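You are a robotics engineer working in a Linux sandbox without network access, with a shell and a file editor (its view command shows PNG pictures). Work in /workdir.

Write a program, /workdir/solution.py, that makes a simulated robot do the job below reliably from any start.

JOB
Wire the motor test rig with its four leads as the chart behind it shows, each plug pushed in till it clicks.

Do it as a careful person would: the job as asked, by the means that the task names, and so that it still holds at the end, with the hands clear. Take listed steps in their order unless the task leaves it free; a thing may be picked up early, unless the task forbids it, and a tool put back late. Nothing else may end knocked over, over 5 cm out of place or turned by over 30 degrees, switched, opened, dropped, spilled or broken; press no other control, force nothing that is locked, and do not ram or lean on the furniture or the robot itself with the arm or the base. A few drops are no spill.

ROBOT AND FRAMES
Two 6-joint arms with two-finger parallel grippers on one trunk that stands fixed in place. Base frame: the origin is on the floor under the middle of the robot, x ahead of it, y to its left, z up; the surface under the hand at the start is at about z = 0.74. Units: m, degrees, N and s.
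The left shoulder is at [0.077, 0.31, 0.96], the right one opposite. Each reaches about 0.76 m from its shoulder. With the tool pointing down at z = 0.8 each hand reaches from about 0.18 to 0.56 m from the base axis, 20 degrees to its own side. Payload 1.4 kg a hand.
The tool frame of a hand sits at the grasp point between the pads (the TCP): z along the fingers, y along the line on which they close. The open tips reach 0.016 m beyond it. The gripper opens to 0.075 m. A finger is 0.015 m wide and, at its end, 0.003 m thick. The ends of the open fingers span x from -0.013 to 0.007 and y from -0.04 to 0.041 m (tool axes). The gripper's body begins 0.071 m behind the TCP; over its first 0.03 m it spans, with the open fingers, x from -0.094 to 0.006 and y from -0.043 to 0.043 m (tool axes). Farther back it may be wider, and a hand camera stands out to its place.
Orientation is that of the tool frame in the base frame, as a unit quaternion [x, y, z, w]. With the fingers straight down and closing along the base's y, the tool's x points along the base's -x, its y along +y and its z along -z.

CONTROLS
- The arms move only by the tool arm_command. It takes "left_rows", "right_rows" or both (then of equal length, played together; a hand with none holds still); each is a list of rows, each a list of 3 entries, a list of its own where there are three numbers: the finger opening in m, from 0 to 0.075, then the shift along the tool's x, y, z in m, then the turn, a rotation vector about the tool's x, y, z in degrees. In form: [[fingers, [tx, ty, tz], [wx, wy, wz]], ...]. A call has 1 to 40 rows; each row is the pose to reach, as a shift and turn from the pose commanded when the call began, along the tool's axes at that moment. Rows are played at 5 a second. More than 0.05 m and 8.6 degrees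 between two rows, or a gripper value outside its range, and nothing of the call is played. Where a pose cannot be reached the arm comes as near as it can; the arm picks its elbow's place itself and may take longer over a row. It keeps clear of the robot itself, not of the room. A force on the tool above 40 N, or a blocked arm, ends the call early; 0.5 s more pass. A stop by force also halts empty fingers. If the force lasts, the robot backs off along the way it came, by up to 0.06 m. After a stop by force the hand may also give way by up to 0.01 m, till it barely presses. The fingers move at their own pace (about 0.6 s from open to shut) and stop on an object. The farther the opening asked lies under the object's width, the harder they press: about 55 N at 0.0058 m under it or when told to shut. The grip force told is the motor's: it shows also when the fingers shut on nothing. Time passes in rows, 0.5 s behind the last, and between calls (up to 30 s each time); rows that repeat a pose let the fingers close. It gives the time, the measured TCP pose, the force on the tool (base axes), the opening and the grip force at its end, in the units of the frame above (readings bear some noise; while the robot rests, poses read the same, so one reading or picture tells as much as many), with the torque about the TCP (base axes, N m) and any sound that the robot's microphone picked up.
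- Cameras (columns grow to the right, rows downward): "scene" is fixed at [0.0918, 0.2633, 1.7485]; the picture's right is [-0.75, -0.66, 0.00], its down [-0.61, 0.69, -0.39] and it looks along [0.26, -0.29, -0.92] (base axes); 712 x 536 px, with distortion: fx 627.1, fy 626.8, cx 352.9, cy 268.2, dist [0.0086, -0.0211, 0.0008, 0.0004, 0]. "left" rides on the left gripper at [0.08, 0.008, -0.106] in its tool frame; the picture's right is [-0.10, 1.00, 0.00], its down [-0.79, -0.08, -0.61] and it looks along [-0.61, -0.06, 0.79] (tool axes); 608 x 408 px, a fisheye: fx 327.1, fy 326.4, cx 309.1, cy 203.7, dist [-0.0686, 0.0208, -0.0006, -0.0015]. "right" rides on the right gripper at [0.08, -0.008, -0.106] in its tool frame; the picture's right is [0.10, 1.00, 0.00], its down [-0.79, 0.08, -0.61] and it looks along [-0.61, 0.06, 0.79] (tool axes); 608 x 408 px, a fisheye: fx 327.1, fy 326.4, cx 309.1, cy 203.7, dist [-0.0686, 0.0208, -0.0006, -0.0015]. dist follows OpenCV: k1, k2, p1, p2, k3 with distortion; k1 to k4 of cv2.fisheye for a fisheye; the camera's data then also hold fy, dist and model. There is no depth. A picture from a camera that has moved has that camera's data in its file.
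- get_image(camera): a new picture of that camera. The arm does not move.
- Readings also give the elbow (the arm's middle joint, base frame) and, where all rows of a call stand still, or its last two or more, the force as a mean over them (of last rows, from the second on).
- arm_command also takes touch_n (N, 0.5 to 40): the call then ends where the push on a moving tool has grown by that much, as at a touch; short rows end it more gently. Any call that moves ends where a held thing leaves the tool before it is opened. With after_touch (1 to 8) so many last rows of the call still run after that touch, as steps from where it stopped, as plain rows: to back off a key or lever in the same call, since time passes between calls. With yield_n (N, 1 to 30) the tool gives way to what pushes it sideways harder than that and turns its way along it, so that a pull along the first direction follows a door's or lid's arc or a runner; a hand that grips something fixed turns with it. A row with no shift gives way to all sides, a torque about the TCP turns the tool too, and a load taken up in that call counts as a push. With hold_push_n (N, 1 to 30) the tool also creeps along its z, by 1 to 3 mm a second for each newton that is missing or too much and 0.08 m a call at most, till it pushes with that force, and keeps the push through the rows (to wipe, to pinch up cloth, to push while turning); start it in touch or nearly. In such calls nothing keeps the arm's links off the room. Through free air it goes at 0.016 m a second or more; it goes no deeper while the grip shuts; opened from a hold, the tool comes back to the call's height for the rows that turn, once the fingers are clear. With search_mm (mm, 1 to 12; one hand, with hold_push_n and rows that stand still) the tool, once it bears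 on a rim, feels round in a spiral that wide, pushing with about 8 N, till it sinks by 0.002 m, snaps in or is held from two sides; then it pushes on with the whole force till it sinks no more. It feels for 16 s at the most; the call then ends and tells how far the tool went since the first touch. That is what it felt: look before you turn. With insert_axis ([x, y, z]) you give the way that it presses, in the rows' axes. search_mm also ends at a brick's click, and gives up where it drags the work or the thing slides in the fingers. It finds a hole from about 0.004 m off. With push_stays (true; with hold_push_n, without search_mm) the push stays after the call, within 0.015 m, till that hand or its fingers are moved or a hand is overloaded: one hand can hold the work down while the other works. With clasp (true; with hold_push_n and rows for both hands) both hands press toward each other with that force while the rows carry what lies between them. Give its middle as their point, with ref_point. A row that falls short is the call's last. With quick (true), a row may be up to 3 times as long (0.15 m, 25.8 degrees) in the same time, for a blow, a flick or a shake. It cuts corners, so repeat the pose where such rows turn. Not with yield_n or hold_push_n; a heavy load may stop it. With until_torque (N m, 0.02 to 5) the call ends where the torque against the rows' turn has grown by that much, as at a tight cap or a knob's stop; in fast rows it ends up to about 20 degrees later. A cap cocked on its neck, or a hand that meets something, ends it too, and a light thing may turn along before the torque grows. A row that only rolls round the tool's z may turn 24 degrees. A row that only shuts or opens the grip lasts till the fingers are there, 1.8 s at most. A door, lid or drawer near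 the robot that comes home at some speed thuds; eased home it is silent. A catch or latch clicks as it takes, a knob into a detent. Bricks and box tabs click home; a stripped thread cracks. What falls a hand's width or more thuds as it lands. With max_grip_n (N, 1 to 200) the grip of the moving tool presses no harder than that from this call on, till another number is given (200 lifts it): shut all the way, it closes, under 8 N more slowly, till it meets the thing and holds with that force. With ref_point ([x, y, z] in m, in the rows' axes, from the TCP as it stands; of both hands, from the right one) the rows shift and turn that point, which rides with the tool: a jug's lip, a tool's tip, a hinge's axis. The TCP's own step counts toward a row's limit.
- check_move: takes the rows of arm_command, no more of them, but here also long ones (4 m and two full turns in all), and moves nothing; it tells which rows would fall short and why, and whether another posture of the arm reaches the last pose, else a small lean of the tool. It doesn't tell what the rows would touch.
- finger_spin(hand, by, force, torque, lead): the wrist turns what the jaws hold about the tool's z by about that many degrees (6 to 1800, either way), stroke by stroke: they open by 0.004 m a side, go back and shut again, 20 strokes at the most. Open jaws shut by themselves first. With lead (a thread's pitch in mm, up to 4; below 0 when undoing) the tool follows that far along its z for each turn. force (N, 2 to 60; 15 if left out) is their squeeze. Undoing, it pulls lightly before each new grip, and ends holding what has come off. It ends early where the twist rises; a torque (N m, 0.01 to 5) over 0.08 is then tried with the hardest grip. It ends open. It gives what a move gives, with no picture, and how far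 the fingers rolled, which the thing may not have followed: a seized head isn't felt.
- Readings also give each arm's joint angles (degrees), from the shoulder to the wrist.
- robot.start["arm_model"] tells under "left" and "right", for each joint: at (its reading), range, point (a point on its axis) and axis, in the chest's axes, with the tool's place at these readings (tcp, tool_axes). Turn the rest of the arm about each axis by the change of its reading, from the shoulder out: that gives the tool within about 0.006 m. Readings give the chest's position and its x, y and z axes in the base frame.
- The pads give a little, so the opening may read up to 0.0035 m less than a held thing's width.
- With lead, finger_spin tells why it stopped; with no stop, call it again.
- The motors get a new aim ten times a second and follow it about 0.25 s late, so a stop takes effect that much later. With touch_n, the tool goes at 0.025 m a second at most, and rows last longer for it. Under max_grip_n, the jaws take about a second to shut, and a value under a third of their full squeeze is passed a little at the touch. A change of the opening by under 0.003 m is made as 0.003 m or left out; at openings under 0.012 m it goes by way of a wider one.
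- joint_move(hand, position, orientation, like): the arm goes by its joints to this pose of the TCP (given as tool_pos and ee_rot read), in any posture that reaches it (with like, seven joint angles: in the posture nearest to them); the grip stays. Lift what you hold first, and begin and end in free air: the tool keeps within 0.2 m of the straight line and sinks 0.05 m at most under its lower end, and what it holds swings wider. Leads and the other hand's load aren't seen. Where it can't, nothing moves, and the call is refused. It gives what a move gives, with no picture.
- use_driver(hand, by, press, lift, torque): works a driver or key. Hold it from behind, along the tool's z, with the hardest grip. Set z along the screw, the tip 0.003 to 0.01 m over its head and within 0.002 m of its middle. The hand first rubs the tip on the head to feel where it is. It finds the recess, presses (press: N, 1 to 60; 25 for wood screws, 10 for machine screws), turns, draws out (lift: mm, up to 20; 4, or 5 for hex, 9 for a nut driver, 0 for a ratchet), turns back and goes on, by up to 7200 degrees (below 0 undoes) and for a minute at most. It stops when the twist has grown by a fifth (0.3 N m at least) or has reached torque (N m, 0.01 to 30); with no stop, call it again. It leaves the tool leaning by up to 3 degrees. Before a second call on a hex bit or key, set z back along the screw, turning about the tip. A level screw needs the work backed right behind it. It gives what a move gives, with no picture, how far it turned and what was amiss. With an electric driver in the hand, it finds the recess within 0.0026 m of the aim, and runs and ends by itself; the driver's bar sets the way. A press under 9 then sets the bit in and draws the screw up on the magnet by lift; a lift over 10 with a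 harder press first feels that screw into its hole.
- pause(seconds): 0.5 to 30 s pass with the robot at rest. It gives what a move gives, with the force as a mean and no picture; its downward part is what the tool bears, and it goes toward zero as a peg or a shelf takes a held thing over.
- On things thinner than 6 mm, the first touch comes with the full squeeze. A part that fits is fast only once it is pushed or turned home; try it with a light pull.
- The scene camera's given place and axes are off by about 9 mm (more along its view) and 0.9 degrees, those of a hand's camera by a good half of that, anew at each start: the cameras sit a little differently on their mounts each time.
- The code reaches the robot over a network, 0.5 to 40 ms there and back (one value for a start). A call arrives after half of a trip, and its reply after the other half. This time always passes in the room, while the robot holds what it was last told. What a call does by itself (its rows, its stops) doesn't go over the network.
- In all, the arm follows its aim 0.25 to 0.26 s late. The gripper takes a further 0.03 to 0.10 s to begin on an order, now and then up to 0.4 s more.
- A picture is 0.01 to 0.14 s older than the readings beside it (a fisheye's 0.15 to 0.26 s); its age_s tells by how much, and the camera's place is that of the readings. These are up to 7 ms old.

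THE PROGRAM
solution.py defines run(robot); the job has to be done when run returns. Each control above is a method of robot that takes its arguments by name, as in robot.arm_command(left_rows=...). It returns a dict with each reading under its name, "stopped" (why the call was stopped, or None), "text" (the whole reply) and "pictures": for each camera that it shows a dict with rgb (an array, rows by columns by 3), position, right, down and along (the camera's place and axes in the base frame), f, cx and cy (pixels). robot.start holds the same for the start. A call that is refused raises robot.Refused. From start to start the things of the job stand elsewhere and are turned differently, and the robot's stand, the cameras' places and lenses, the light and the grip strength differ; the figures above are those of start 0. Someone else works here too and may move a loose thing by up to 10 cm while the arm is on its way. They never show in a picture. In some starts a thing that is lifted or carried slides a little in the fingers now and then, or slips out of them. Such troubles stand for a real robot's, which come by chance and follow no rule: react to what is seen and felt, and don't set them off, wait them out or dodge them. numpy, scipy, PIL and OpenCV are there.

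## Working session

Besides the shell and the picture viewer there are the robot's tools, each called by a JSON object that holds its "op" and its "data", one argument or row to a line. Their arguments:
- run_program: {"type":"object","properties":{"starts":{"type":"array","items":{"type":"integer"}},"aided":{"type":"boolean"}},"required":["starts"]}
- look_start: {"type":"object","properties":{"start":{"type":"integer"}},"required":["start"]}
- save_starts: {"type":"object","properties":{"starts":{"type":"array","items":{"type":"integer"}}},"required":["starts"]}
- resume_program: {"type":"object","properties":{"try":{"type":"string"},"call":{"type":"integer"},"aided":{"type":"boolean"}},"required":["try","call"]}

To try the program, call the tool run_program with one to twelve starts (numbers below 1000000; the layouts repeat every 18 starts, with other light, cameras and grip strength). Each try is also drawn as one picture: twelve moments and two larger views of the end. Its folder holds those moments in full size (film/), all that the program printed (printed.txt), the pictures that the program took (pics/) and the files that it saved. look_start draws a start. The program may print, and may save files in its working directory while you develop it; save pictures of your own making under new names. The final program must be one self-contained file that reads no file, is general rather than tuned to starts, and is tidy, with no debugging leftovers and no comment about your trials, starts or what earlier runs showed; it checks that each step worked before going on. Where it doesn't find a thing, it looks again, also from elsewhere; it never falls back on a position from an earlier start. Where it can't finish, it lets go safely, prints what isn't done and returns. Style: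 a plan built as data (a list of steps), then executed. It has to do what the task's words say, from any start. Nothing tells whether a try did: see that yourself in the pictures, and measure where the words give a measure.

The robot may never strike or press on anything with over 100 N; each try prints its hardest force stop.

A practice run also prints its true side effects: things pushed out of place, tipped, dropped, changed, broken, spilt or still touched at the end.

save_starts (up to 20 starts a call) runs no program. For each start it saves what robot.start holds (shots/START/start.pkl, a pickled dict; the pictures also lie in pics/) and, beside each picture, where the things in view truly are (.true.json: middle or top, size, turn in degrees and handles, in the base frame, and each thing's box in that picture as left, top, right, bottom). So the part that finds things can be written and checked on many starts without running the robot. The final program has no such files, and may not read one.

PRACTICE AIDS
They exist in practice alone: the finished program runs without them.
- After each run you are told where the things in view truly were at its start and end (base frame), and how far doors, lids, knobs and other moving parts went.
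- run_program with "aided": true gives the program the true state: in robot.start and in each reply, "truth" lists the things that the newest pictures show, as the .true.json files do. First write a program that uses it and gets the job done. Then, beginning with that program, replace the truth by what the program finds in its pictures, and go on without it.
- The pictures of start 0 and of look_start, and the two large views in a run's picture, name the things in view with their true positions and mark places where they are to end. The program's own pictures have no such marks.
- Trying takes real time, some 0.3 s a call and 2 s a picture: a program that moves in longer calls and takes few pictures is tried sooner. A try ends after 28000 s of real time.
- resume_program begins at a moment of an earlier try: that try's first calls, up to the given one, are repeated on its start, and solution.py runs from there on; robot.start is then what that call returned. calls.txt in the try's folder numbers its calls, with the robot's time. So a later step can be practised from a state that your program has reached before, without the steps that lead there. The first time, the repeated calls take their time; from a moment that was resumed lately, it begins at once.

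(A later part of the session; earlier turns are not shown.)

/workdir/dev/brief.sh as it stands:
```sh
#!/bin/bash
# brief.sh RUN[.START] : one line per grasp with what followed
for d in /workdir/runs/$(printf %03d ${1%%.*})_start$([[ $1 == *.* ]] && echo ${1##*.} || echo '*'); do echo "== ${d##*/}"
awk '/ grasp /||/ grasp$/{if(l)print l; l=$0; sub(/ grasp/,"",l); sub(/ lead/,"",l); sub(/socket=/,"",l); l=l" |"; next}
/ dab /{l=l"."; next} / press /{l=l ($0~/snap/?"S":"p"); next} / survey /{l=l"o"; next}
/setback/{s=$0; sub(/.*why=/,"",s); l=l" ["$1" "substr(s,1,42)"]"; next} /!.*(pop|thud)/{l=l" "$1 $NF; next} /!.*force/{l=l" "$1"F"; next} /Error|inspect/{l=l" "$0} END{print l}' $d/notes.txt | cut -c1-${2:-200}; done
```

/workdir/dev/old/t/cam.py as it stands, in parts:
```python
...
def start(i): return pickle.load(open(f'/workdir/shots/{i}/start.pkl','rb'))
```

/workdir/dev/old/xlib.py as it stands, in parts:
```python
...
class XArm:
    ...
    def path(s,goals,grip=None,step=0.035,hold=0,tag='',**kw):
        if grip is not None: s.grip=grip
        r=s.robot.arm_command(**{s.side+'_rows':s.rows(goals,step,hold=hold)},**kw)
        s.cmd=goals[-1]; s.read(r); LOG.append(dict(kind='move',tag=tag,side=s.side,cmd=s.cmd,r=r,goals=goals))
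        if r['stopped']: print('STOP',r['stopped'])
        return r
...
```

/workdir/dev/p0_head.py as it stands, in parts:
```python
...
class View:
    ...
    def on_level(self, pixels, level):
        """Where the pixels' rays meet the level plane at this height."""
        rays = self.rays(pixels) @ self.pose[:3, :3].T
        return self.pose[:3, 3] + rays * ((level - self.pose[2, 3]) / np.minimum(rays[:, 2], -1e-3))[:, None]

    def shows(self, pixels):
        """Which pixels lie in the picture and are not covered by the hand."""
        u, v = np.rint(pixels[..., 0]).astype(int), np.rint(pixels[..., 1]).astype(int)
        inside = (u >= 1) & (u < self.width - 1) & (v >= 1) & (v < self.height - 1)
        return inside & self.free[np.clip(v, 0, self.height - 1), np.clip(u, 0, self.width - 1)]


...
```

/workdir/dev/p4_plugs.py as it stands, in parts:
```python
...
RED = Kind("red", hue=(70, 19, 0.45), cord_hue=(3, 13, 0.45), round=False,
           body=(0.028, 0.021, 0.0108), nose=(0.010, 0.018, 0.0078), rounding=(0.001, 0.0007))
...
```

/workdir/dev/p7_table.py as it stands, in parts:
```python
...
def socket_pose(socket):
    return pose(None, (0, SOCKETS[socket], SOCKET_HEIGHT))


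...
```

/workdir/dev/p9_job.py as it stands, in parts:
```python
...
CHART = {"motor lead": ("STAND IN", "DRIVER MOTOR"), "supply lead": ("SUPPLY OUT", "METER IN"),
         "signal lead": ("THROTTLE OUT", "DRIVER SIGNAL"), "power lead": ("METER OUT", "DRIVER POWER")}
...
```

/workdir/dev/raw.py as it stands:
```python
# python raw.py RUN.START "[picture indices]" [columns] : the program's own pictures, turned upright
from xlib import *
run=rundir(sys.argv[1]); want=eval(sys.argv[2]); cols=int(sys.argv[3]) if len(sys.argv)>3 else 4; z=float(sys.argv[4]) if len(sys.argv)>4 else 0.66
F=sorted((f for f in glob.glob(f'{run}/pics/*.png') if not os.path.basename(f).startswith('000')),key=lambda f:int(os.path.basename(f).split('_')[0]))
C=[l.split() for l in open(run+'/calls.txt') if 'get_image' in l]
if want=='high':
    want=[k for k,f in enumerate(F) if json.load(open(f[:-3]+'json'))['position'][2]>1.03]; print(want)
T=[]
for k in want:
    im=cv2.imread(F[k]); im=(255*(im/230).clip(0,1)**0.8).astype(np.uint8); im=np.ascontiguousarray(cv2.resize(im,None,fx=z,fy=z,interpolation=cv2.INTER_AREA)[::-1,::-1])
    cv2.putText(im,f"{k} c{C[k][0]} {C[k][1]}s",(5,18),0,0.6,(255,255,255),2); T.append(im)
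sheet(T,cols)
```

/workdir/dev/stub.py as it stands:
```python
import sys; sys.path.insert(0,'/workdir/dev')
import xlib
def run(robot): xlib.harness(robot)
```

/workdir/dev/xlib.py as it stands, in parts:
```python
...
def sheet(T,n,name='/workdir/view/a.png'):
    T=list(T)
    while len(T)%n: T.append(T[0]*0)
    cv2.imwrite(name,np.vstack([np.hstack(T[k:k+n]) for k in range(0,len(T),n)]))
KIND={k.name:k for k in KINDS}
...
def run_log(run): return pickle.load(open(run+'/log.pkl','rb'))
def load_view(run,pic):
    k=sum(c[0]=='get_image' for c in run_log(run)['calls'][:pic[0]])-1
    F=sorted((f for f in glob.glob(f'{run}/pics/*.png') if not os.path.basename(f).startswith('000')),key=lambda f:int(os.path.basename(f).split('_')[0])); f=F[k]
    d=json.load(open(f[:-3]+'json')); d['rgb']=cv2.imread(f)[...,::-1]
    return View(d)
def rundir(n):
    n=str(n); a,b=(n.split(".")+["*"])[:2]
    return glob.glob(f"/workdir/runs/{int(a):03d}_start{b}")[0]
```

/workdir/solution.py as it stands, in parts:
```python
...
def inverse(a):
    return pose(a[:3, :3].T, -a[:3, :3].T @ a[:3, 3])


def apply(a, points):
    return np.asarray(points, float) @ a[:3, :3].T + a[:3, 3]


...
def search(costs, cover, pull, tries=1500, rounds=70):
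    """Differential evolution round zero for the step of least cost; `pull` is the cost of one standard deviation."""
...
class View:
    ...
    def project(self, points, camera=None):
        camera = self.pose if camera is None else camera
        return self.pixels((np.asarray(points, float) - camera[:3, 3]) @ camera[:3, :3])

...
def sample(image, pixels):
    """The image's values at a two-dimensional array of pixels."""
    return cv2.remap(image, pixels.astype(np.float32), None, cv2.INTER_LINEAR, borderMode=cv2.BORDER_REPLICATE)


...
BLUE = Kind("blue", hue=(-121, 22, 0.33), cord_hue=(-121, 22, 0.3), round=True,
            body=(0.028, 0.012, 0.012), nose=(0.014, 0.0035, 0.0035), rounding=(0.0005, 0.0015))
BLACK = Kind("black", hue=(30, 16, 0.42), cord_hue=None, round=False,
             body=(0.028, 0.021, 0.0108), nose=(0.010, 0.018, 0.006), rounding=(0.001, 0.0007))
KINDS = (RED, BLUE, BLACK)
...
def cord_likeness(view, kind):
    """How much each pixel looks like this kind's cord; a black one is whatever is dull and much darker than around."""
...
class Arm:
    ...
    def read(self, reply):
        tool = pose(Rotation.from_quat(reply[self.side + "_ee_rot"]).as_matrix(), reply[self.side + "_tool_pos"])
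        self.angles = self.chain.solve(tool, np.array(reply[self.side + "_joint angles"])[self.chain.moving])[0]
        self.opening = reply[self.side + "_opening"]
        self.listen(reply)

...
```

View /workdir/view/a.png

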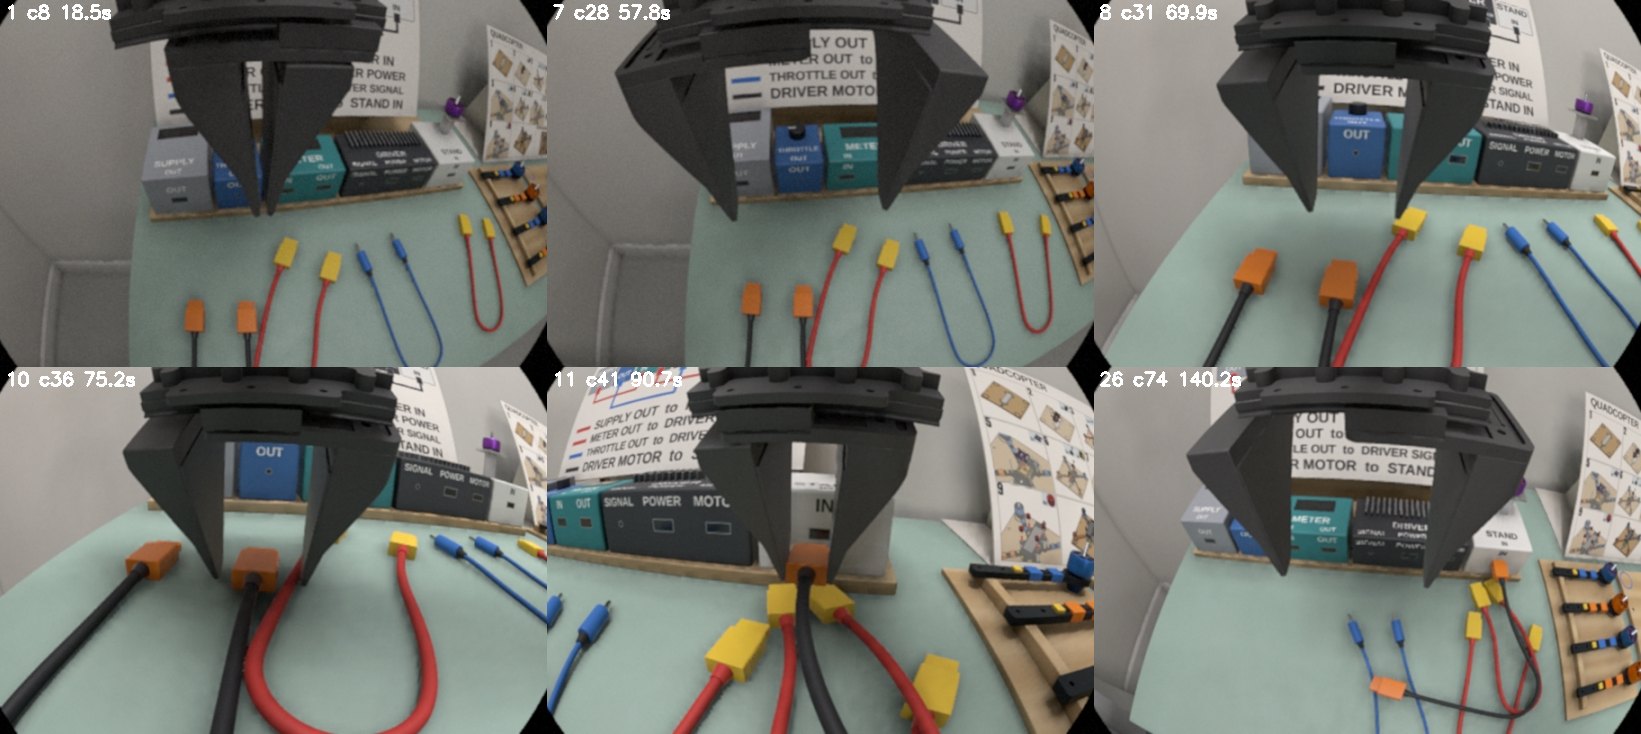

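```bash
cd /workdir/dev && mkdir -p old/v038 && cp p*.py old/v038/ && cp ../solution.py old/solution_038.py && cat lib.py && ls ../runs | awk -F_ '{print $1}' | uniq -c | tail -14 | tr '\n' ' ' && cat > t34.py <<'E'
# is a cord between finger and plug just before the grip?
from xlib import *
import re
rows=[]
for run in sorted(glob.glob('/workdir/runs/0[23]*_start*')):
    if int(os.path.basename(run)[:3])<24 or not os.path.exists(run+'/log.pkl'): continue
    D=run_log(run); L=[e for e in D['log'] if e['tag'][0]!='_']; N=open(run+'/notes.txt').read().split('\n')
    for i,e in enumerate(L):
        if e['tag']!='grip' or L[i-1]['tag']!='lying': continue
        p=L[i-1]
        g=[l for l in N if ' grasp ' in l and int(l.split()[0])<=e['n']]
        m=re.search(r'H(\d+)/(-\d+)b? op(\d+) as(-?\d+)',g[-1]) if g else None
        if not m or p['place'][2,3]>0.03: continue
        try: v=load_view(run,p['pic'])
        except Exception: continue
        v.pose=p['camera']; kind=KIND[p['kind']]; along=int(m[2])/1000; op=int(m[3])/1000; tool=p['tool'][0]
        nxt=[]
        for f in L[i+1:]:
            if f['tag']=='grasp': break
            if f['tag']=='setback': nxt.append(f['why'][:28])
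        w=kind.body[1] if along>-0.03 else 0.008
        cord=np.max([cord_likeness(v,k) for k in KINDS if k.cord_hue and not (k is BLUE and kind is BLUE)],axis=0)
        black=cord_likeness(v,BLACK)
        res=[]
        for side in (1,-1):
            edge=apply(inverse(p['place'])@tool,(0,side*op/2,0.012))[1]
            ys=np.arange(w/2+0.0015,abs(edge),0.001)*np.sign(edge)
            if len(ys)==0: res.append((0,0)); continue
            P=np.array([[(x,y,0.003-kind.body[2]/2) for y in ys] for x in along+np.arange(-0.006,0.0061,0.002)])
            px=v.project(apply(p['place'],P)); res.append((sample(cord,px).sum(1).max(),sample(black,px).sum(1).mean()))
        rows.append((os.path.basename(run),p['n'],kind.name,along,np.max(res,axis=0).round(1),round(e['opening']*1000,1),nxt))
pickle.dump(rows,open('between.pkl','wb'))
print(len(rows))
for r in rows:
    if r[4][0]>1.0 or any('hold' in s or 'cord' in s for s in r[6]): print(*r)
print(np.percentile([r[4][1] for r in rows],[50,90,99]))
E
python t34.py
```

```text
import glob,os
_d=os.path.dirname(os.path.abspath(__file__))
for _f in sorted(glob.glob(_d+'/p[0-9]*.py')): exec(compile(open(_f).read(),_f,'exec'))
      1 024       1 025       6 026      11 027       7 028       2 029       4 030       6 031      10 032       1 034       1 035       1 036      12 037      12 038 541
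026_start1 288 red -0.023 [0. 0.] 0.0 ["the fingers don't hold the p"]
026_start1 310 red -0.024 [0.  0.2] 4.2 ["the fingers don't hold the p"]
026_start1 452 red -0.044 [0. 0.] 0.0 ["the fingers don't hold the p"]
026_start1 486 red -0.024 [6. 0.] 19.8 []
026_start17 125 red -0.024 [0. 0.] 19.7 ['a cord is caught between the']
026_start17 144 red -0.023 [0. 0.] 19.7 ['a cord is caught between the']
026_start17 671 red -0.024 [0. 0.] 19.7 ['a cord is caught between the']
026_start17 766 red -0.024 [4.  0.1] 19.7 []
027_start18 78 black -0.024 [6.8 0.5] 21.1 []
027_start26 82 black -0.024 [9.7 1.1] 21.1 []
027_start29 39 black -0.023 [6.2 0. ] 3.5 ["the fingers don't hold the p"]
027_start31 50 black -0.024 [10.6  0.6] 19.8 []
027_start34 85 black -0.023 [7.9 0. ] 19.7 []
028_start44 88 black -0.023 [7.2 1. ] 20.8 []
028_start49 69 black -0.023 [8.  1.1] 20.8 []
031_start47 36 black -0.023 [6.4 0.2] 20.8 ["the fingers don't hold the p"]
031_start57 214 black -0.02 [3.3 0.2] 20.2 []
031_start57 335 red -0.023 [3.5 1.6] 21.1 []
031_start57 370 blue -0.044 [0. 0.] 5.2 ["the fingers don't hold the p"]
031_start57 411 blue -0.1 [0. 0.] 1.4 ["the fingers don't hold the p"]
031_start57 472 blue -0.07 [0. 0.] 1.3 ["the fingers don't hold the p"]
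031_start57 503 blue -0.024 [0.  0.4] 0.0 ["the fingers don't hold the p"]
031_start57 688 red -0.023 [7.4 0. ] 19.8 []
031_start59 314 red -0.024 [0. 0.] 19.8 ['a cord is caught between the']
031_start67 67 black -0.023 [7.4 0.3] 20.8 []
031_start91 71 black -0.023 [8.6 1.9] 20.1 []
032_start68 32 red -0.043 [0. 0.] 0.0 ["the fingers don't hold the p"]
032_start69 69 black -0.024 [3.4 0.1] 20.7 []
032_start70 190 blue -0.024 [0.  0.7] 20.9 ["the fingers don't hold the p"]
032_start70 206 blue -0.024 [0.  1.9] 21.9 ["the fingers don't hold the p"]
032_start71 258 red -0.024 [0.3 0. ] 20.0 ['a cord is caught between the']
032_start85 72 black -0.024 [5.8 0.8] 19.8 []
034_start57 170 red -0.024 [4.  0.1] 19.8 []
034_start57 205 blue -0.07 [0. 0.] 1.8 ["the fingers don't hold the p"]
034_start57 219 blue -0.044 [2. 0.] 1.0 ["the fingers don't hold the p"]
037_start109 88 black -0.023 [8.7 2.2] 20.0 []
037_start80 89 black -0.023 [7.  0.1] 21.2 []
037_start83 42 black -0.023 [6.6 0. ] 19.8 []
037_start88 88 black -0.024 [6.2 2.4] 19.8 []
037_start88 177 blue -0.024 [0.  1.9] 22.0 ["the fingers don't hold the p"]
037_start88 229 blue -0.024 [10.  0.] 10.4 []
[0.1        0.40000001 1.48      ]
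```

```bash
cd /workdir/dev && cat > trace.py <<'E'
from xlib import *
CORD_LENGTH, STRIDE = 0.29, 0.006
BENDS = np.radians(np.arange(-24, 25, 8))
UNSEEN=0.45
def cord_tolls(view, kind):
    """What it costs to suppose a cord of this kind at each pixel."""
    return 1 - cv2.GaussianBlur(cord_likeness(view, kind), (0, 0), 1.0)

def cord_end(view, place, level):
    """Where the cord leaves a plug and which way it runs, as that appears on this level: x, y and heading."""
    a, b = view.on_level(view.project(apply(place, [(-0.038, 0, 0), (-0.048, 0, 0)])), level)
    return np.r_[a[:2], np.arctan2(b[1] - a[1], b[0] - a[0])]

def trace_cord(view, tolls, start, goals, debug=None):
    level = 0.8 * start[2, 3]
    ends = np.array([cord_end(view, goal, level) for goal in goals])
    ways, best = np.r_[cord_end(view, start, level), 0][None], np.full(len(goals), np.inf)
    hist=[]; where=[None]*len(goals)
    for length in np.arange(STRIDE, 1.25 * CORD_LENGTH, STRIDE):
        x, y, heading, cost = ways.T[..., None]
        heading = heading + BENDS
        x, y = x + STRIDE * np.cos(heading), y + STRIDE * np.sin(heading)
        pixels = view.project(np.stack([x, y, np.full_like(x, level)], axis=-1))
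        cost = cost + np.where(view.shows(pixels), sample(tolls, pixels), UNSEEN) + (BENDS / 0.45) ** 2
        order=np.argsort(cost, axis=None)
        ways = np.stack([x, y, heading, cost], axis=-1).reshape(-1, 4)[order]
        first = np.unique(np.rint(ways[:, :3] / (0.003, 0.003, 0.14)) @ (1e6, 1e3, 1), return_index=True)[1]
        keep=np.sort(first)[:3000]
        ways = ways[keep]
        hist.append((ways, order[keep]//len(BENDS)))
        miss = ways[:, None, :3] - ends
        arrival = ways[:, 3:] + (miss[..., :2] ** 2).sum(-1) / 0.006 ** 2 + 6 * (1 + np.cos(miss[..., 2]))
        tot=arrival.min(axis=0) + LENW*((length - CORD_LENGTH) / 0.02) ** 2 - OFF*(length-CORD_LENGTH)/STRIDE
        for g in np.flatnonzero(tot<best): where[g]=(len(hist)-1,arrival[:,g].argmin())
        best = np.minimum(best, tot)
    if debug is not None:
        for g,(k,i) in enumerate(where):
            path=[]
            while k>=0: path.append(np.r_[hist[k][0][i,:2],level]); i=hist[k][1][i]; k-=1
            debug.append(np.array(path))
    return best
LENW,OFF=1,0
if __name__=='__main__':
    # collect top views of successful runs in which the four red plugs are known
    S=[]
    for run in sorted(glob.glob('/workdir/runs/03[27]_start*')):
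        seatedlead={}
        for e in run_log(run)['log']:
            if e['tag']!='survey': continue
            P=[(l,p) for k,l,p,f in e['plugs'] if k=='red' and f]+[('supply lead' if s in CHART['supply lead'] else 'power lead',socket_pose(s)) for s,k in e['seated'].items() if k=='red']
            S.append((run,e['n'],e['pic'],e['camera'],P))
    pickle.dump(S,open('redviews.pkl','wb')); print(len(S))
    LENW,OFF=0,0.1
    for run,n,pic,cam,P in S[::9]:
        v=load_view(run,pic); v.pose=cam; tolls=cord_tolls(v,RED); t0=time.time()
        s=''
        for lead in ('supply lead','power lead'):
            Q=[p for l,p in P if l==lead]
            if len(Q)==2 and v.shows(v.project([apply(q,(-0.03,0,0)) for q in Q])).all():
                dbg=[]; c=trace_cord(v,tolls,Q[0],Q[1:],dbg); s+=f" | {lead[:3]} z{Q[0][2,3]:.2f},{Q[1][2,3]:.2f} c{c[0]:.1f} L{len(dbg[0])*STRIDE:.3f} vis{v.shows(v.project(dbg[0])).mean():.2f}"
        print(os.path.basename(run),n,s,f'{time.time()-t0:.2f}')
E
python trace.py
```

```text
393
032_start61 5  | sup z0.00,0.00 c1119.2 L0.060 vis1.00 | pow z0.00,0.00 c646.4 L0.162 vis1.00 0.43
032_start61 191  | sup z0.04,0.04 c6.5 L0.348 vis1.00 | pow z0.00,0.00 c20.7 L0.066 vis1.00 0.42
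032_start63 5  | sup z0.00,0.00 c408.6 L0.216 vis0.42 | pow z0.00,0.01 c11.3 L0.354 vis0.69 0.44
032_start63 211  | sup z0.04,0.04 c6.4 L0.348 vis1.00 | pow z0.00,0.00 c19.8 L0.072 vis1.00 0.43
032_start64 5  | sup z0.00,0.00 c856.1 L0.204 vis0.38 | pow z0.01,0.00 c820.0 L0.306 vis0.29 0.44
032_start64 206  | sup z0.04,0.04 c8.4 L0.348 vis1.00 | pow z0.00,0.00 c42.8 L0.066 vis1.00 0.43
032_start68 8  | sup z0.00,0.00 c1044.2 L0.360 vis0.88 | pow z0.00,0.00 c707.6 L0.054 vis1.00 0.42
032_start68 240  | sup z0.04,0.04 c6.1 L0.348 vis1.00 | pow z0.00,0.00 c9.5 L0.330 vis0.84 0.43
032_start69 5  | sup z0.00,0.00 c829.1 L0.360 vis0.85 | pow z0.00,0.00 c1160.6 L0.078 vis1.00 0.44
032_start69 213  | sup z0.04,0.04 c9.9 L0.348 vis1.00 | pow z0.00,0.00 c30.7 L0.066 vis1.00 0.44
032_start70 8  | sup z0.00,0.00 c5.4 L0.336 vis1.00 | pow z0.01,0.00 c4.5 L0.336 vis1.00 0.47
032_start70 212  | sup z0.04,0.04 c13.3 L0.348 vis1.00 | pow z0.00,0.00 c23.6 L0.060 vis1.00 0.47
032_start70 365  | sup z0.04,0.04 c19.4 L0.348 vis1.00 | pow z0.04,0.04 c6.9 L0.342 vis1.00 0.45
032_start71 156  | sup z0.04,0.04 c3.8 L0.348 vis1.00 0.21
032_start71 316  | sup z0.04,0.04 c6.9 L0.360 vis1.00 | pow z0.04,0.04 c12.2 L0.348 vis1.00 0.43
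032_start75 153  | sup z0.00,0.04 c3.8 L0.354 vis1.00 0.21
032_start75 331  | sup z0.04,0.04 c8.8 L0.360 vis1.00 | pow z0.04,0.04 c9.1 L0.348 vis1.00 0.42
032_start77 131  | sup z0.00,0.04 c3.2 L0.354 vis1.00 0.21
032_start77 301  | sup z0.04,0.04 c7.9 L0.360 vis1.00 | pow z0.04,0.04 c15.0 L0.354 vis1.00 0.42
032_start85 159  | sup z0.04,0.04 c3.0 L0.348 vis1.00 0.22
032_start85 319  | sup z0.04,0.04 c12.6 L0.348 vis1.00 | pow z0.04,0.04 c4.3 L0.342 vis1.00 0.43
037_start109 170  | sup z0.04,0.04 c5.8 L0.348 vis1.00 | pow z0.00,0.00 c45.7 L0.078 vis1.00 0.43
037_start109 310  | sup z0.04,0.04 c12.2 L0.348 vis1.00 | pow z0.04,0.04 c4.5 L0.336 vis1.00 0.42
037_start110 160  | sup z0.04,0.04 c2.6 L0.342 vis1.00 0.21
037_start110 292  | sup z0.04,0.04 c10.4 L0.342 vis1.00 | pow z0.04,0.04 c4.1 L0.342 vis1.00 0.43
037_start72 217  | sup z0.04,0.04 c6.0 L0.348 vis1.00 | pow z0.00,0.00 c40.0 L0.060 vis1.00 0.42
037_start72 348  | sup z0.04,0.04 c9.3 L0.342 vis1.00 | pow z0.04,0.04 c4.2 L0.342 vis1.00 0.41
037_start76 214  | sup z0.04,0.04 c9.7 L0.360 vis1.00 | pow z0.00,0.01 c7.0 L0.336 vis1.00 0.42
037_start78 8  | sup z0.00,0.00 c1303.3 L0.120 vis1.00 | pow z0.00,0.00 c1430.2 L0.066 vis1.00 0.42
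037_start78 248  | sup z0.04,0.04 c10.0 L0.348 vis1.00 | pow z0.00,0.04 c4.4 L0.360 vis1.00 0.40
037_start80 25  | pow z0.00,0.00 c10.5 L0.300 vis0.76 0.21
037_start80 260  | sup z0.04,0.04 c16.1 L0.348 vis1.00 | pow z0.00,0.04 c5.1 L0.360 vis1.00 0.41
037_start83 25  | pow z0.00,0.00 c44.3 L0.072 vis1.00 0.21
037_start83 280  | sup z0.04,0.04 c4.4 L0.348 vis1.00 | pow z0.04,0.04 c4.5 L0.348 vis1.00 0.42
037_start84 28  | sup z0.00,0.00 c7.3 L0.336 vis0.89 | pow z0.00,0.00 c12.2 L0.342 vis1.00 0.43
037_start84 281  | sup z0.04,0.04 c4.7 L0.354 vis1.00 | pow z0.04,0.04 c6.2 L0.354 vis1.00 0.44
037_start86 51  | sup z0.00,0.00 c9.1 L0.330 vis0.89 | pow z0.00,0.00 c15.6 L0.330 vis1.00 0.43
037_start86 293  | sup z0.04,0.04 c5.1 L0.354 vis1.00 | pow z0.04,0.04 c6.8 L0.354 vis1.00 0.43
037_start88 47  | sup z0.00,0.00 c6.5 L0.336 vis0.95 | pow z0.01,0.00 c11.0 L0.330 vis1.00 0.44
037_start88 318  | sup z0.04,0.04 c4.6 L0.342 vis1.00 | pow z0.04,0.04 c4.6 L0.342 vis1.00 0.45
037_start89 46  | pow z0.00,0.00 c17.5 L0.072 vis1.00 0.22
037_start89 369  | sup z0.04,0.04 c3.8 L0.348 vis1.00 | pow z0.04,0.04 c4.2 L0.348 vis1.00 0.44
037_start93 41  | pow z0.00,0.00 c18.3 L0.078 vis1.00 0.22
037_start93 326  | sup z0.04,0.04 c4.5 L0.348 vis1.00 | pow z0.04,0.04 c5.7 L0.348 vis1.00 0.44
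```

```bash
cd /workdir && cp dev/stub.py solution.py
```

```text
(no output)
```

{"op": "run_program", "data": {
  "starts": [1001],
  "aided": true
}}

```text
start 1001: the program ran to its end; ended at 3175 s after 1702 calls; force stops 0; side effects: none; picture: runs/039_start1001/film.png
truly, at the start (base frame, m): red lead middle [0.308, 0.076, 0.743]; red lead plug middle [0.418, 0.061, 0.745], turned -119.0 degrees; red lead plug middle [0.39, 0.01, 0.745], turned -119.0 degrees; red lead middle [0.299, -0.231, 0.743]; red lead plug middle [0.407, -0.237, 0.745], turned -109.0 degrees; red lead plug middle [0.389, -0.292, 0.745], turned -109.0 degrees; blue lead middle [0.292, -0.078, 0.743]; blue lead plug middle [0.395, -0.037, 0.746], turned -83.0 degrees; blue lead plug middle [0.402, -0.094, 0.746], turned -83.0 degrees; black lead middle [0.24, 0.156, 0.743]; black lead plug middle [0.347, 0.175, 0.745], turned -96.0 degrees; black lead plug middle [0.341, 0.117, 0.745], turned -96.0 degrees; arm board middle [0.397, -0.425, 0.748], turned -90.0 degrees; orange motor arm middle [0.3, -0.423, 0.771], turned -88.0 degrees; blue motor arm middle [0.365, -0.423, 0.771], turned -89.0 degrees; orange motor arm middle [0.429, -0.423, 0.771], turned -91.0 degrees
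truly, at the end (base frame, m): red lead middle [0.395, 0.104, 0.774]; red lead plug middle [0.477, 0.185, 0.782], turned 90.0 degrees; red lead plug middle [0.477, 0.051, 0.782], turned 90.0 degrees; red lead middle [0.382, -0.031, 0.796]; red lead plug middle [0.475, 0.001, 0.781], turned -91.0 degrees; red lead plug middle [0.477, -0.104, 0.782], turned -90.0 degrees; blue lead middle [0.386, 0.08, 0.752]; blue lead plug middle [0.476, 0.11, 0.782], turned -91.0 degrees; blue lead plug middle [0.466, -0.018, 0.749], turned -72.0 degrees; black lead middle [0.374, -0.192, 0.771]; black lead plug middle [0.477, -0.154, 0.782], turned -90.0 degrees; black lead plug middle [0.477, -0.23, 0.782], turned -91.0 degrees; orange motor arm middle [0.3, -0.423, 0.771], turned -88.0 degrees; blue motor arm middle [0.365, -0.424, 0.771], turned -89.0 degrees; orange motor arm middle [0.429, -0.424, 0.771], turned -91.0 degrees; arm board middle [0.397, -0.425, 0.748], turned -90.0 degrees
Setback: something keeps the fingers from getting down beside the plug
Setback: something keeps the fingers from getting down beside the plug
Setback: something keeps the fingers from getting down beside the plug
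Setback: something keeps the fingers from getting down beside the plug
Setback: something keeps the fingers from getting down beside the plug
Setback: something keeps the fingers from getting down beside the plug
Setback: something keeps the fingers from getting down beside the plug
Setback: something keeps the fingers from getting down beside the plug
Setback: the plug isn't where it was seen
Setback: the plug isn't where it was seen
Setback: something keeps the fingers from getting down beside the plug
Setback: the fingers don't hold the plug as they should
Setback: the fingers don't hold the plug as they should
Setback: a cord is caught between the fingers
Setback: the plug isn't where it was seen
Setback: the plug isn't where it was seen
Setback: something keeps the fingers from getting down beside the plug
Setback: something keeps the fingers from getting down beside the plug
Setback: the plug isn't where it was seen
Setback: the plug has swung round in the fingers
Setback: a cord is caught between the fingers
Setback: something keeps the fingers from getting down beside the plug
Setback: a cord is caught between the fingers
Setback: the plug isn't where it was seen
Setback: a cord is caught between the fingers
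Setback: the plug isn't where it was seen
Setback: a cord is caught between the fingers
Setback: a cord is caught between the fingers
Setback: a cord is caught between the fingers
Setback: something keeps the fingers from getting down beside the plug
Setback: something keeps the fingers from getting down beside the plug
Setback: something keeps the fingers from getting down beside the plug
Not done: the signal lead isn't in DRIVER SIGNAL.
seen in:6 calls 1702 t 3175 cpu 357 setbacks 32 dabs 84 snaps 13
```

```bash
cd /workdir && cp dev/old/solution_038.py solution.py && cd dev && ./brief.sh 39 170
```

```text
== 039_start1001
oo
8 power right at(-69,-218,-20) H25/-20 op41 as0 enNone c0.98 to(-71,-174,-12) room |oo
27 motor right at(-135,140,-5) H32/-23 op41 as0 enNone c0.74 TANGLE STAND IN |....p.pSpo
70 motor right at(-141,-42,69) H32/-23 op41 as0 enNone c0.78 DRIVER MOTOR |.pSpooooooooo
116 supply right at(-29,-117,80) H25/-44 op28 as0 enNone c3.29 LOOP to(-86,186,14) SUPPLY OUT | [130 something keeps the fingers from getting d]oo
137 SUPPLY OUT |oo
141 METER IN |oo
145 SUPPLY OUT |oo
149 METER IN |
149 signal left at(-83,-19,13) H38/-24 op32 as0 enNone c0.07 THROTTLE OUT |.pSpo
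177 signal right at(-80,-70,-56) H38/-24 op32 as0 enNone c0.06 DRIVER SIGNAL |..pSpo
204 power right at(-71,-174,-11) H32/-23 op41 as0 en0 c0.25 LOOP METER OUT |..pSpo
235 power right at(-105,-180,-63) H38/-24 op41 as0 en-8 c0.65 LOOP DRIVER POWER |...pSpoooooo 280 inspect gaps=-0.0 -0.5 -0.9 -0.5 -0.8 -0.6oo
285 supply right at(-17,-130,37) H25/-70 op28 as0 en8 c2.53 LOOP to(-86,186,14) SUPPLY OUT |o
306 supply left at(-85,170,12) H38/-24 op41 as0 en-60 c0.33 SUPPLY OUT | [322 something keeps the fingers from getting d]o
327 supply left at(-85,169,12) H32/-23 op41 as0 en-60 c0.38 SUPPLY OUT | [344 something keeps the fingers from getting d]oo
351 supply left at(-82,161,8) H44/-24 op41 as0 en-60 c0.54 SUPPLY OUT | [368 something keeps the fingers from getting d]o
374 supply right at(-138,5,-34) H44/-24 op41 as0 en56 c0.59 LOOP METER IN |....pppppppp....pppppppp....pppppppp....pppppppp..pppppppp... !526pop.p....p....p..pSpoooooo 58
604 supply left at(-26,119,0) H38/-24 op41 as0 en-12 c1.68 LOOP SUPPLY OUT | [621 something keeps the fingers from getting d]oooooooo
642 supply left at(-16,127,10) H38/-24 op41 as0 en-16 c1.36 LOOP SUPPLY OUT | [658 something keeps the fingers from getting d]oooooooo
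678 supply left at(-17,132,20) H38/-24 op35 as4 en-20 c0.85 LOOP SUPPLY OUT | [695 something keeps the fingers from getting d]ooooooooo
720 supply left at(-30,128,22) H32/-23 op41 as0 en-16 c0.44 LOOP SUPPLY OUT | [737 something keeps the fingers from getting d]
739 supply right at(0,75,0) H38/-24 op41 as0 enNone c1.15 reconnect | !751pop....pSpo
775 supply left at(-56,75,73) H38/-24 op41 as0 en-28 c1.15 LOOP SUPPLY OUT | [782 the plug isn't where it was seen]oooooo 797 inspect gaps=0.1 -0.1 1.5 -0.5 -0.3 -0.6
797 supply right at(-86,101,124) H0/-15 op41 as0 en-60 c2.42 LOOP to(-120,-125,-68) SUPPLY OUT | [805 the plug isn't where it was seen]o
812 supply right at(-66,93,102) H25/-44 op22 as4 en-28 c1.94 LOOP to(-98,245,56) SUPPLY OUT | [829 something keeps the fingers from getting d]o
834 supply left at(-79,96,102) H0/-38b op16 as0 en-24 c1.65 LOOP to(-75,215,43) SUPPLY OUT |o
854 power left at(-15,41,-42) H25/-100 op28 as0 en0 c2.42 LOOP to(-75,60,43) METER OUT |o
876 power right at(-18,-14,-3) H25/-100 op16 as0 en24 c2.57 LOOP to(-105,120,68) METER OUT | [891 the fingers don't hold the plug as they sh]o
895 power right at(-18,-13,-1) H25/-100 op21 as0 en24 c2.60 LOOP to(-105,120,68) METER OUT | [908 the fingers don't hold the plug as they sh]o
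912 power right at(-18,-12,-1) H25/-70 op16 as0 en28 c2.89 LOOP to(-105,120,68) METER OUT |o
939 power right at(-101,95,72) H38/-24 op41 as0 en-48 c0.61 LOOP METER OUT | [959 a cord is caught between the fingers]o
968 power right at(-93,87,63) H32/-23 op41 as0 en-44 c0.67 LOOP METER OUT | [975 the plug isn't where it was seen]o
980 power right at(-107,114,78) H44/-24 op41 as0 en-60 c0.66 LOOP METER OUT | [987 the plug isn't where it was seen]o
992 power right at(-131,135,86) H38/-24 op41 as0 en-12 c0.54 LOOP METER OUT | [1010 something keeps the fingers from getting d]
1012 power left at(0,-80,0) H44/-24 op41 as0 enNone c0.59 reconnect | !1029pop....p....p....p....p....pppppSpoooooooo
1128 power left at(-83,53,52) H38/-24 op41 as0 enNone c1.31 LOOP METER OUT | [1143 something keeps the fingers from getting d]oooooo 1158 inspect gaps=-0.1 -0.3 2.0 -0.1 
1158 signal left at(-2,134,0) H38/-24 op32 as0 enNone c0.14 tighten | [1164 the plug isn't where it was seen]o
1168 power left at(-94,55,54) H32/-23 op41 as0 enNone c1.17 LOOP METER OUT | [1179 the plug has swung round in the fingers]o
1187 power right at(-88,59,52) H38/-24 op41 as0 enNone c1.52 LOOP METER OUT |.pSpoooooo 1227 inspect gaps=0.6 -0.6 1.8 -0.1 1.5 -0.2 -0.8
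1227 supply left at(-95,24,-69) H38/-24 op41 as0 en4 c0.33 LOOP SUPPLY OUT | [1246 a cord is caught between the fingers]o
1254 supply left at(-88,20,-67) H32/-23 op41 as0 en8 c0.73 LOOP SUPPLY OUT | [1270 something keeps the fingers from getting d]o
1274 supply left at(-100,12,-70) H44/-24 op41 as0 en-44 c0.83 LOOP SUPPLY OUT | [1292 a cord is caught between the fingers]o
1300 supply left at(-90,23,-70) H38/-24 op41 as0 en0 c0.71 LOOP SUPPLY OUT | [1307 the plug isn't where it was seen]o
1311 supply left at(-91,13,-69) H38/-24 op41 as0 en-40 c0.70 LOOP SUPPLY OUT | [1329 a cord is caught between the fingers]o
1337 supply left at(-97,23,-70) H32/-23 op41 as0 en60 c0.74 LOOP SUPPLY OUT | [1346 the plug isn't where it was seen]o
1350 supply left at(-85,-16,-55) H44/-24 op41 as0 en-12 c0.39 LOOP SUPPLY OUT | [1367 a cord is caught between the fingers] !1374popo
1375 supply left at(-74,9,-47) H38/-24 op29 as0 en-28 c0.46 LOOP SUPPLY OUT | [1392 a cord is caught between the fingers]oooooo 1411 inspect gaps=0.2 -0.2 1.7 -0.4 0.3 10
1411 supply right at(0,75,0) H44/-24 op41 as0 enNone c0.51 reconnect | !1423pop...p [1438 a cord is caught between the fingers]o
1447 supply left at(-43,90,1) H38/-24 op41 as0 en-4 c0.17 LOOP SUPPLY OUT |..ppSpoooooo 1491 inspect gaps=0.1 -0.5 1.2 -0.8 -2.0 -0.1
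1491 supply left at(-153,138,-96) H38/-24 op41 as0 enNone c0.18 METER IN |..pppppSpoooo
1535 power right at(-16,-23,-3) H38/-24 op41 as0 en-60 c0.99 LOOP DRIVER POWER | [1553 something keeps the fingers from getting d]oooo
1566 power right at(-16,-23,-3) H38/-24 op41 as0 en-60 c0.98 LOOP DRIVER POWER | [1585 something keeps the fingers from getting d]oooo
1596 power right at(-14,-24,-3) H38/-24 op35 as-4 en-52 c1.07 LOOP DRIVER POWER | !1614pop [1614 something keeps the fingers from getting d]oooooo 1630 inspect gaps=0.4 0
1630 power right at(-15,-15,-9) H25/-44 op21 as0 en-16 c1.69 to(-75,-115,-43) DRIVER POWER |o
1650 power right at(-13,-25,-9) H38/-24 op35 as-4 enNone c0.36 DRIVER POWER |..p....pSpoooooo 1701 inspect gaps=0.1 -0.2 0.7 -1.2 -1.1 -0.1 -0.7
```

```bash
cd /workdir/dev && sed -n 1,30p ../runs/039_start1001/notes.txt | cut -c1-190; python raw.py 39.1001 "[8,9,10,11]" 2 1.2; python - <<'E'
from xlib import *
D=run_log(rundir('39.1001'))
for i in range(33,42):
    n,kw,r=D['calls'][i]
    T=[(t['name'][:3]+('p' if 'plug' in t['name'] else ''),t['centre']) for t in r.get('truth') or [] if 'lead' in t['name'] and 'blue' not in t['name']]
    print(i+1,n,r.get('right_opening'),r.get('right_tool_pos'),T if n=='get_image' else '')
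E
```

```text
5 survey m13 sup(-69,-218,-20) sup(-87,-273,-20) sig(-78,-69,8) sig(-85,-12,8) pow(-61,79,-27) pow(-89,28,-27)
8 survey m14 mot(-130,198,-5) mot(-135,140,-5) sup(-69,-218,-20) sup(-87,-273,-20) sig(-78,-68,10) sig(-85,-11,9) pow(-60,78,-28) pow(-88,27,-29)
8 grasp power lead right at(-69,-218,-20) H25/-20 op41 as0 enNone c0.98 to(-71,-174,-12) socket=room
11 lying m13 moved[-2.1 -8.7  0.9] [-0.7  0.7 -0.6] tool[ 2.8  9.3 -1. ] [-3.6 -2.7 71. ] T[ 1.5 -0.3 -0.9] 0 90 sh0.98
13 lying m8 moved[-1.  -1.1 -0.1] [-0.2 -0.   0.3] tool[ 0.5  1.  -0.3] [ 0.7 -1.3 17. ] T[ 1.3 -0.2 -0.9] 0 90 sh0.98
15 lying m6 moved[-0.6  0.4 -0.3] [-0.5 -0.1  0.5] tool[-0.  -0.4  0.2] [ 2.1 -0.6  0.5] T[ 0.8 -0.3 -0.4] -0 90 sh0.98
16 grip opening=0.0198
24 survey m9 pow(-71,-174,-12) pow(-97,-266,-26) sig(-78,-69,9) sig(-84,-11,9) sup(-89,28,-27)
27 survey m11 mot(-130,198,-4) mot(-135,140,-5) pow(-71,-174,-12) pow(-97,-266,-26) sig(-78,-68,10) sig(-85,-11,9) sup(-61,79,-28) sup(-87,27,-29)
27 grasp motor lead right at(-135,140,-5) H32/-23 op41 as0 enNone c0.74 TANGLE socket=STAND IN
30 lying m10 moved[-0.6 -4.1 -0.7] [-0.2  0.1 -0.4] tool[-0.7  5.4  0.8] [-3.3 -5.8 64.5] T[ 0.5  0.4 -1. ] 0 90 sh0.99
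33 lying m8 moved[-0.1  0.2  0.2] [-0.4  0.   0.5] tool[ 0.7 -0.4 -0.2] [ 1.6  3.3 16.8] T[ 0.1  0.3 -0.4] 0 90 sh0.99
35 lying m8 moved[-0.4 -0.  -0.2] [-0.  -0.3 -0.1] tool[ 0.3 -0.1  0.2] [0.5 2.6 5.9] T[ 0.1  0.1 -0.5] 0 90 sh0.97
38 lying m8 moved[ 0.  -0.1 -0.1] [ 0.1 -0.1 -0. ] tool[-0.3  0.2  0.3] [-2.1 -3.2  0.2] T[ 0.2  0.1 -0.6] 0 90 sh0.96
39 grip opening=0.0201
43 held m12 share=0.76 hidden=0 moved[ 2.4 -3.4  1.2] [ 1.8 -0.4  3.1] T[-4.5 -0.8  1.6] -1 93
45 dry at[-0.1  1.2  0.4] [-7.3  3.9  5.4]
47 dab at[-0.2  1.4  0.1] [-5.2 -1.  -5. ] offset[0. 0.] miss[-1.  -5.2] m13 T[-5.2 -0.6  2. ] -1 90
49 dab at[-0.2  1.6  0.1] [-6.  -1.1 -6.2] offset[0. 0.] miss[-1.1 -6.5] m13 T[-5.  -0.7  1.9] -1 90
51 dab at[-0.2  1.5 -0.1] [-5.4 -0.9 -4.9] offset[0. 0.] miss[-0.9 -5.2] m13 T[-5.4 -0.5  2.1] -0 90
53 dab at[-0.3  1.6  0.1] [-5.1 -0.3 -3.4] offset[0. 0.] miss[-0.3 -3.7] m13 T[-5.1 -0.9  1.7] 0 90
55 press force=[15, 0, 0] heard= [-0.3  1.6  0.1] [-15.1  -0.2  -3.5] m13 T[-5.1 -0.9  1.5] 0 90
57 held m12 share=0.826 hidden=0 moved[ 2.6 -4.6  1.1] [2.  0.  3.1] T[-2.5  0.1 -0.3] -0 89
59 dab at[-0.3  0.3  0.4] [-0.9  0.5  0.2] offset[0. 0.] miss[0.5 0.1] m13 T[-1.9 -0.2 -0.1] 0 91
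61 press force=[15, 0, 0] heard= [-0.3 -0.2  0.1] [-7.1 -0.3  0.3] m13 T[-2.1  0.1 -0.1] 0 92
   !62 stopped in row 9 (right hand): the arm was blocked; the commanded pose is now the measured one snap
63 press force=[26, 0, 0] heard=snap [-0.1 -1.2  0.2] [-1.5 -0.2  1.4] m12 T[-1.5  0.1 -0.2] 0 90
   !64 stopped in row 9 (right hand): the arm was blocked; the commanded pose is now the measured one 
65 press force=[26, 0, 0] heard= [-0.1 -0.3  0.3] [-1.4 -0.2  1.7] m12 T[-1.4  0.1  0.3] 0 89
70 survey m16 mot(-141,-42,69) pow(-16,-128,61) pow(-71,-176,-13) sig(-78,-69,8) sig(-83,-18,17)
34 arm_command 0.0407 [0.333, 0.1186, 0.761] 
35 get_image None None [('red', [0.308, 0.076, 0.743]), ('redp', [0.418, 0.061, 0.745]), ('redp', [0.39, 0.01, 0.745]), ('red', [0.294, -0.208, 0.743]), ('redp', [0.404, -0.196, 0.745]), ('redp', [0.38, -0.284, 0.745]), ('bla', [0.24, 0.156, 0.743]), ('blap', [0.347, 0.175, 0.745]), ('blap', [0.341, 0.117, 0.745])]
36 arm_command 0.0407 [0.3336, 0.1142, 0.7626] 
37 arm_command 0.0407 [0.3305, 0.1126, 0.7557] 
38 get_image None None [('red', [0.308, 0.076, 0.743]), ('redp', [0.418, 0.061, 0.745]), ('redp', [0.39, 0.01, 0.745]), ('red', [0.294, -0.208, 0.743]), ('redp', [0.404, -0.196, 0.745]), ('redp', [0.38, -0.284, 0.745]), ('bla', [0.24, 0.156, 0.743]), ('blap', [0.347, 0.175, 0.745]), ('blap', [0.341, 0.117, 0.745])]
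39 arm_command 0.0201 [0.3329, 0.1122, 0.7578] 
40 arm_command 0.0201 [0.3314, 0.1109, 0.7888] 
41 arm_command 0.0201 [0.3287, 0.1067, 1.082] 
42 arm_command 0.0201 [0.4234, -0.2265, 0.7878] 
```

View /workdir/view/a.png

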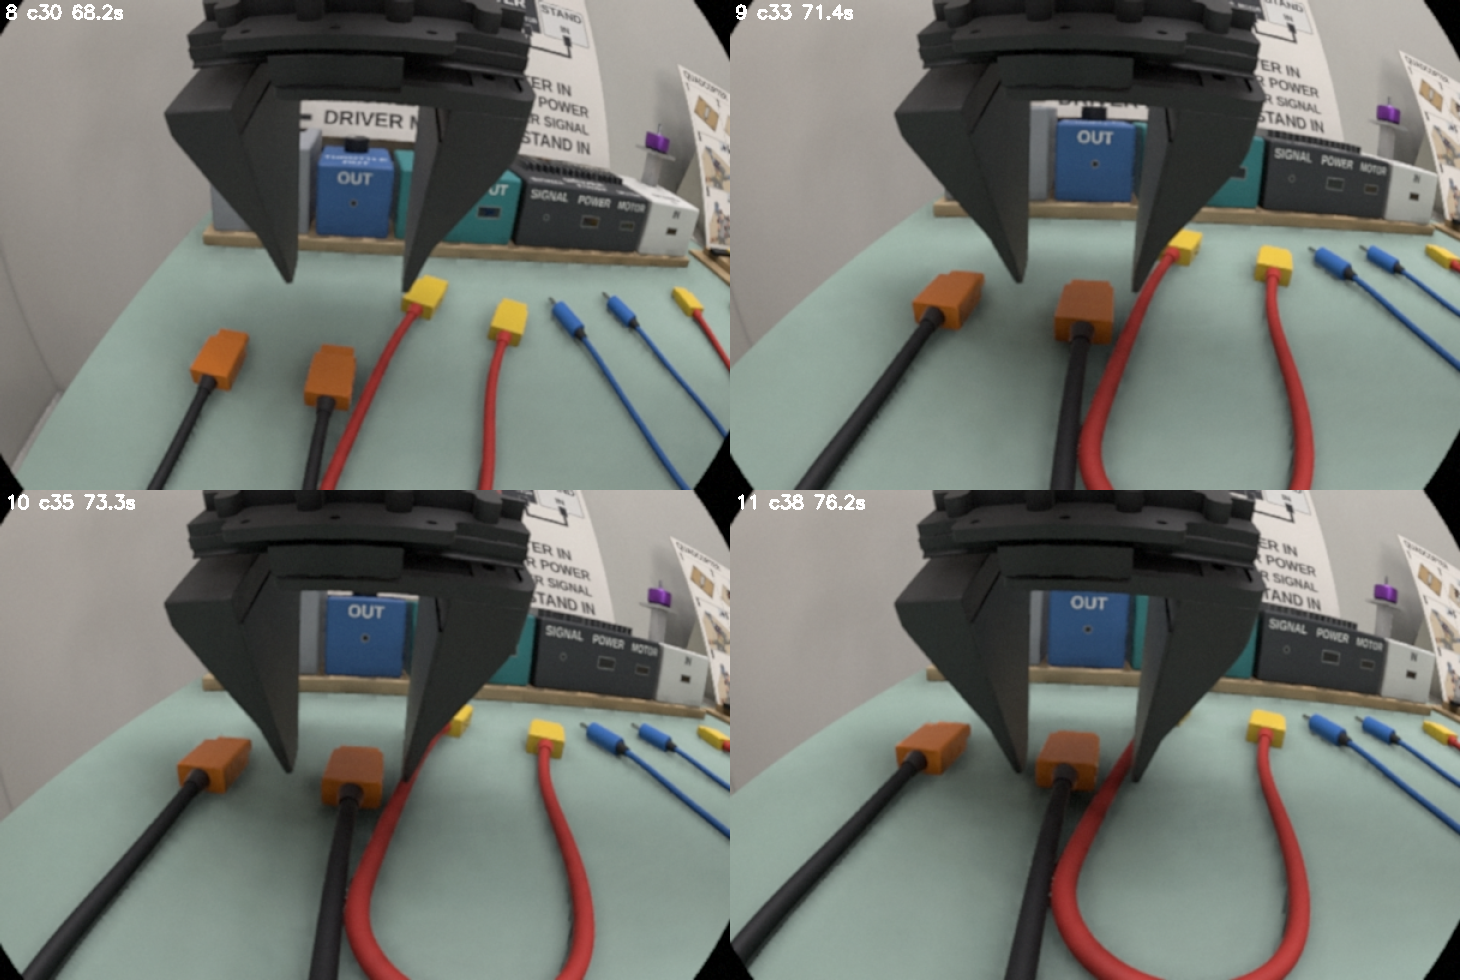

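```bash
cd /workdir/dev && cat > t35.py <<'E'
from xlib import *
rows=pickle.load(open('between.pkl','rb'))
def plugs(D,n,way):
    out={}
    C=D['calls']; rng=range(n-1,0,-1) if way<0 else range(n,len(C))
    for i in rng:
        T=[t for t in C[i][2].get('truth') or [] if t['name'] in('red lead plug','blue lead plug')]
        if C[i][0]=='get_image' and len(T)==6: return np.array([t['centre'] for t in T]),i
    return None,0
for r in rows:
    if r[4][0]>3 and r[2]=='black':
        D=run_log('/workdir/runs/'+r[0]); a,_=plugs(D,r[1],-1)
        nxt=[e['n'] for e in D['log'] if e['tag']=='survey' and e['n']>r[1]][0]
        b,i=plugs(D,nxt-1,1)
        g=[l for l in open('/workdir/runs/'+r[0]+'/notes.txt') if ' grasp ' in l and int(l.split()[0])<=r[1]][-1]
        print(r[0],r[1],r[4],r[6],None if a is None or b is None else (np.linalg.norm(a-b,axis=1)*1000).round().astype(int),i-nxt,' '.join(g.split()[5:11]))
E
python t35.py; python show.py 37.83 "[41]" full; cp ../view/a.png /tmp/a1.png; python - <<'E'
from xlib import *
rows=pickle.load(open('between.pkl','rb')); T=[]
for r in rows:
    if r[4][0]>3 and r[2]=='black':
        run='/workdir/runs/'+r[0]; e=[e for e in run_log(run)['log'] if e['tag']=='lying' and e['n']==r[1]][0]
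        v=load_view(run,e['pic']); v.pose=e['camera']; c=v.project(apply(e['place'],(-0.024,0,0)))
        im=cv2.getRectSubPix((255*(v.rgb/230).clip(0,1)**0.8).astype(np.uint8),(250,200),tuple(c))[::-1,::-1,::-1].copy(); cv2.putText(im,r[0].replace('_start','.'),(3,16),0,0.6,(255,255,255),2); T.append(im)
sheet(T,6)
E
```

```text
027_start18 78 [6.8 0.5] [] [0 1 0 0 0 0] -1 at(-140,43,76) H38/-24 op41 as0 enNone c0.62
027_start26 82 [9.7 1.1] [] [0 0 0 0 6 0] -1 at(-142,-51,70) H38/-24 op41 as0 enNone c1.36
027_start29 39 [6.2 0. ] ["the fingers don't hold the p"] [11  4  0  0  0  0] -1 at(-135,140,-5) H32/-23 op41 as0 enNone c0.81
027_start31 50 [10.6  0.6] [] [ 0  0  0  0  0 12] -1 at(-130,-74,65) H38/-24 op41 as0 enNone c1.30
027_start34 85 [7.9 0. ] [] [0 0 0 0 1 0] -1 at(-135,-25,73) H32/-23 op41 as0 enNone c1.14
028_start44 88 [7.2 1. ] [] [0 1 0 0 1 0] -1 at(-148,-45,75) H32/-23 op41 as0 enNone c1.26
028_start49 69 [8.  1.1] [] [0 0 0 0 0 2] -1 at(-128,-78,63) H32/-23 op41 as0 enNone c0.44
031_start47 36 [6.4 0.2] ["the fingers don't hold the p"] [46 11  0  0  0  0] -1 at(-136,140,-5) H32/-23 op41 as0 enNone c0.82
031_start57 214 [3.3 0.2] [] [ 1 18  0  0  8 12] -1 at(-75,73,-42) H25/-20 op41 as0 enNone c1.47
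031_start67 67 [7.4 0.3] [] [0 0 0 0 0 1] -1 at(-122,-58,65) H32/-23 op41 as0 enNone c1.70
031_start91 71 [8.6 1.9] [] [0 0 0 0 0 0] -1 at(-172,-43,77) H32/-23 op41 as0 enNone c0.98
032_start69 69 [3.4 0.1] [] [0 0 0 0 0 1] -1 at(-105,-85,55) H38/-24 op41 as0 enNone c0.33
032_start85 72 [5.8 0.8] [] [0 0 0 0 0 0] -1 at(-145,-13,67) H38/-24 op34 as0 enNone c0.52
037_start109 88 [8.7 2.2] [] [0 0 0 0 1 0] -1 at(-158,-45,76) H32/-23 op41 as0 enNone c0.90
037_start80 89 [7.  0.1] [] [0 0 0 0 3 0] -1 at(-132,-51,69) H32/-23 op41 as0 enNone c1.88
037_start83 42 [6.6 0. ] [] [6 1 0 0 2 0] -1 at(-135,140,-5) H32/-23 op41 as0 enNone c0.72
037_start88 88 [6.2 2.4] [] [0 0 0 0 7 1] -1 at(-98,-49,60) H38/-24 op41 as0 enNone c0.87
```

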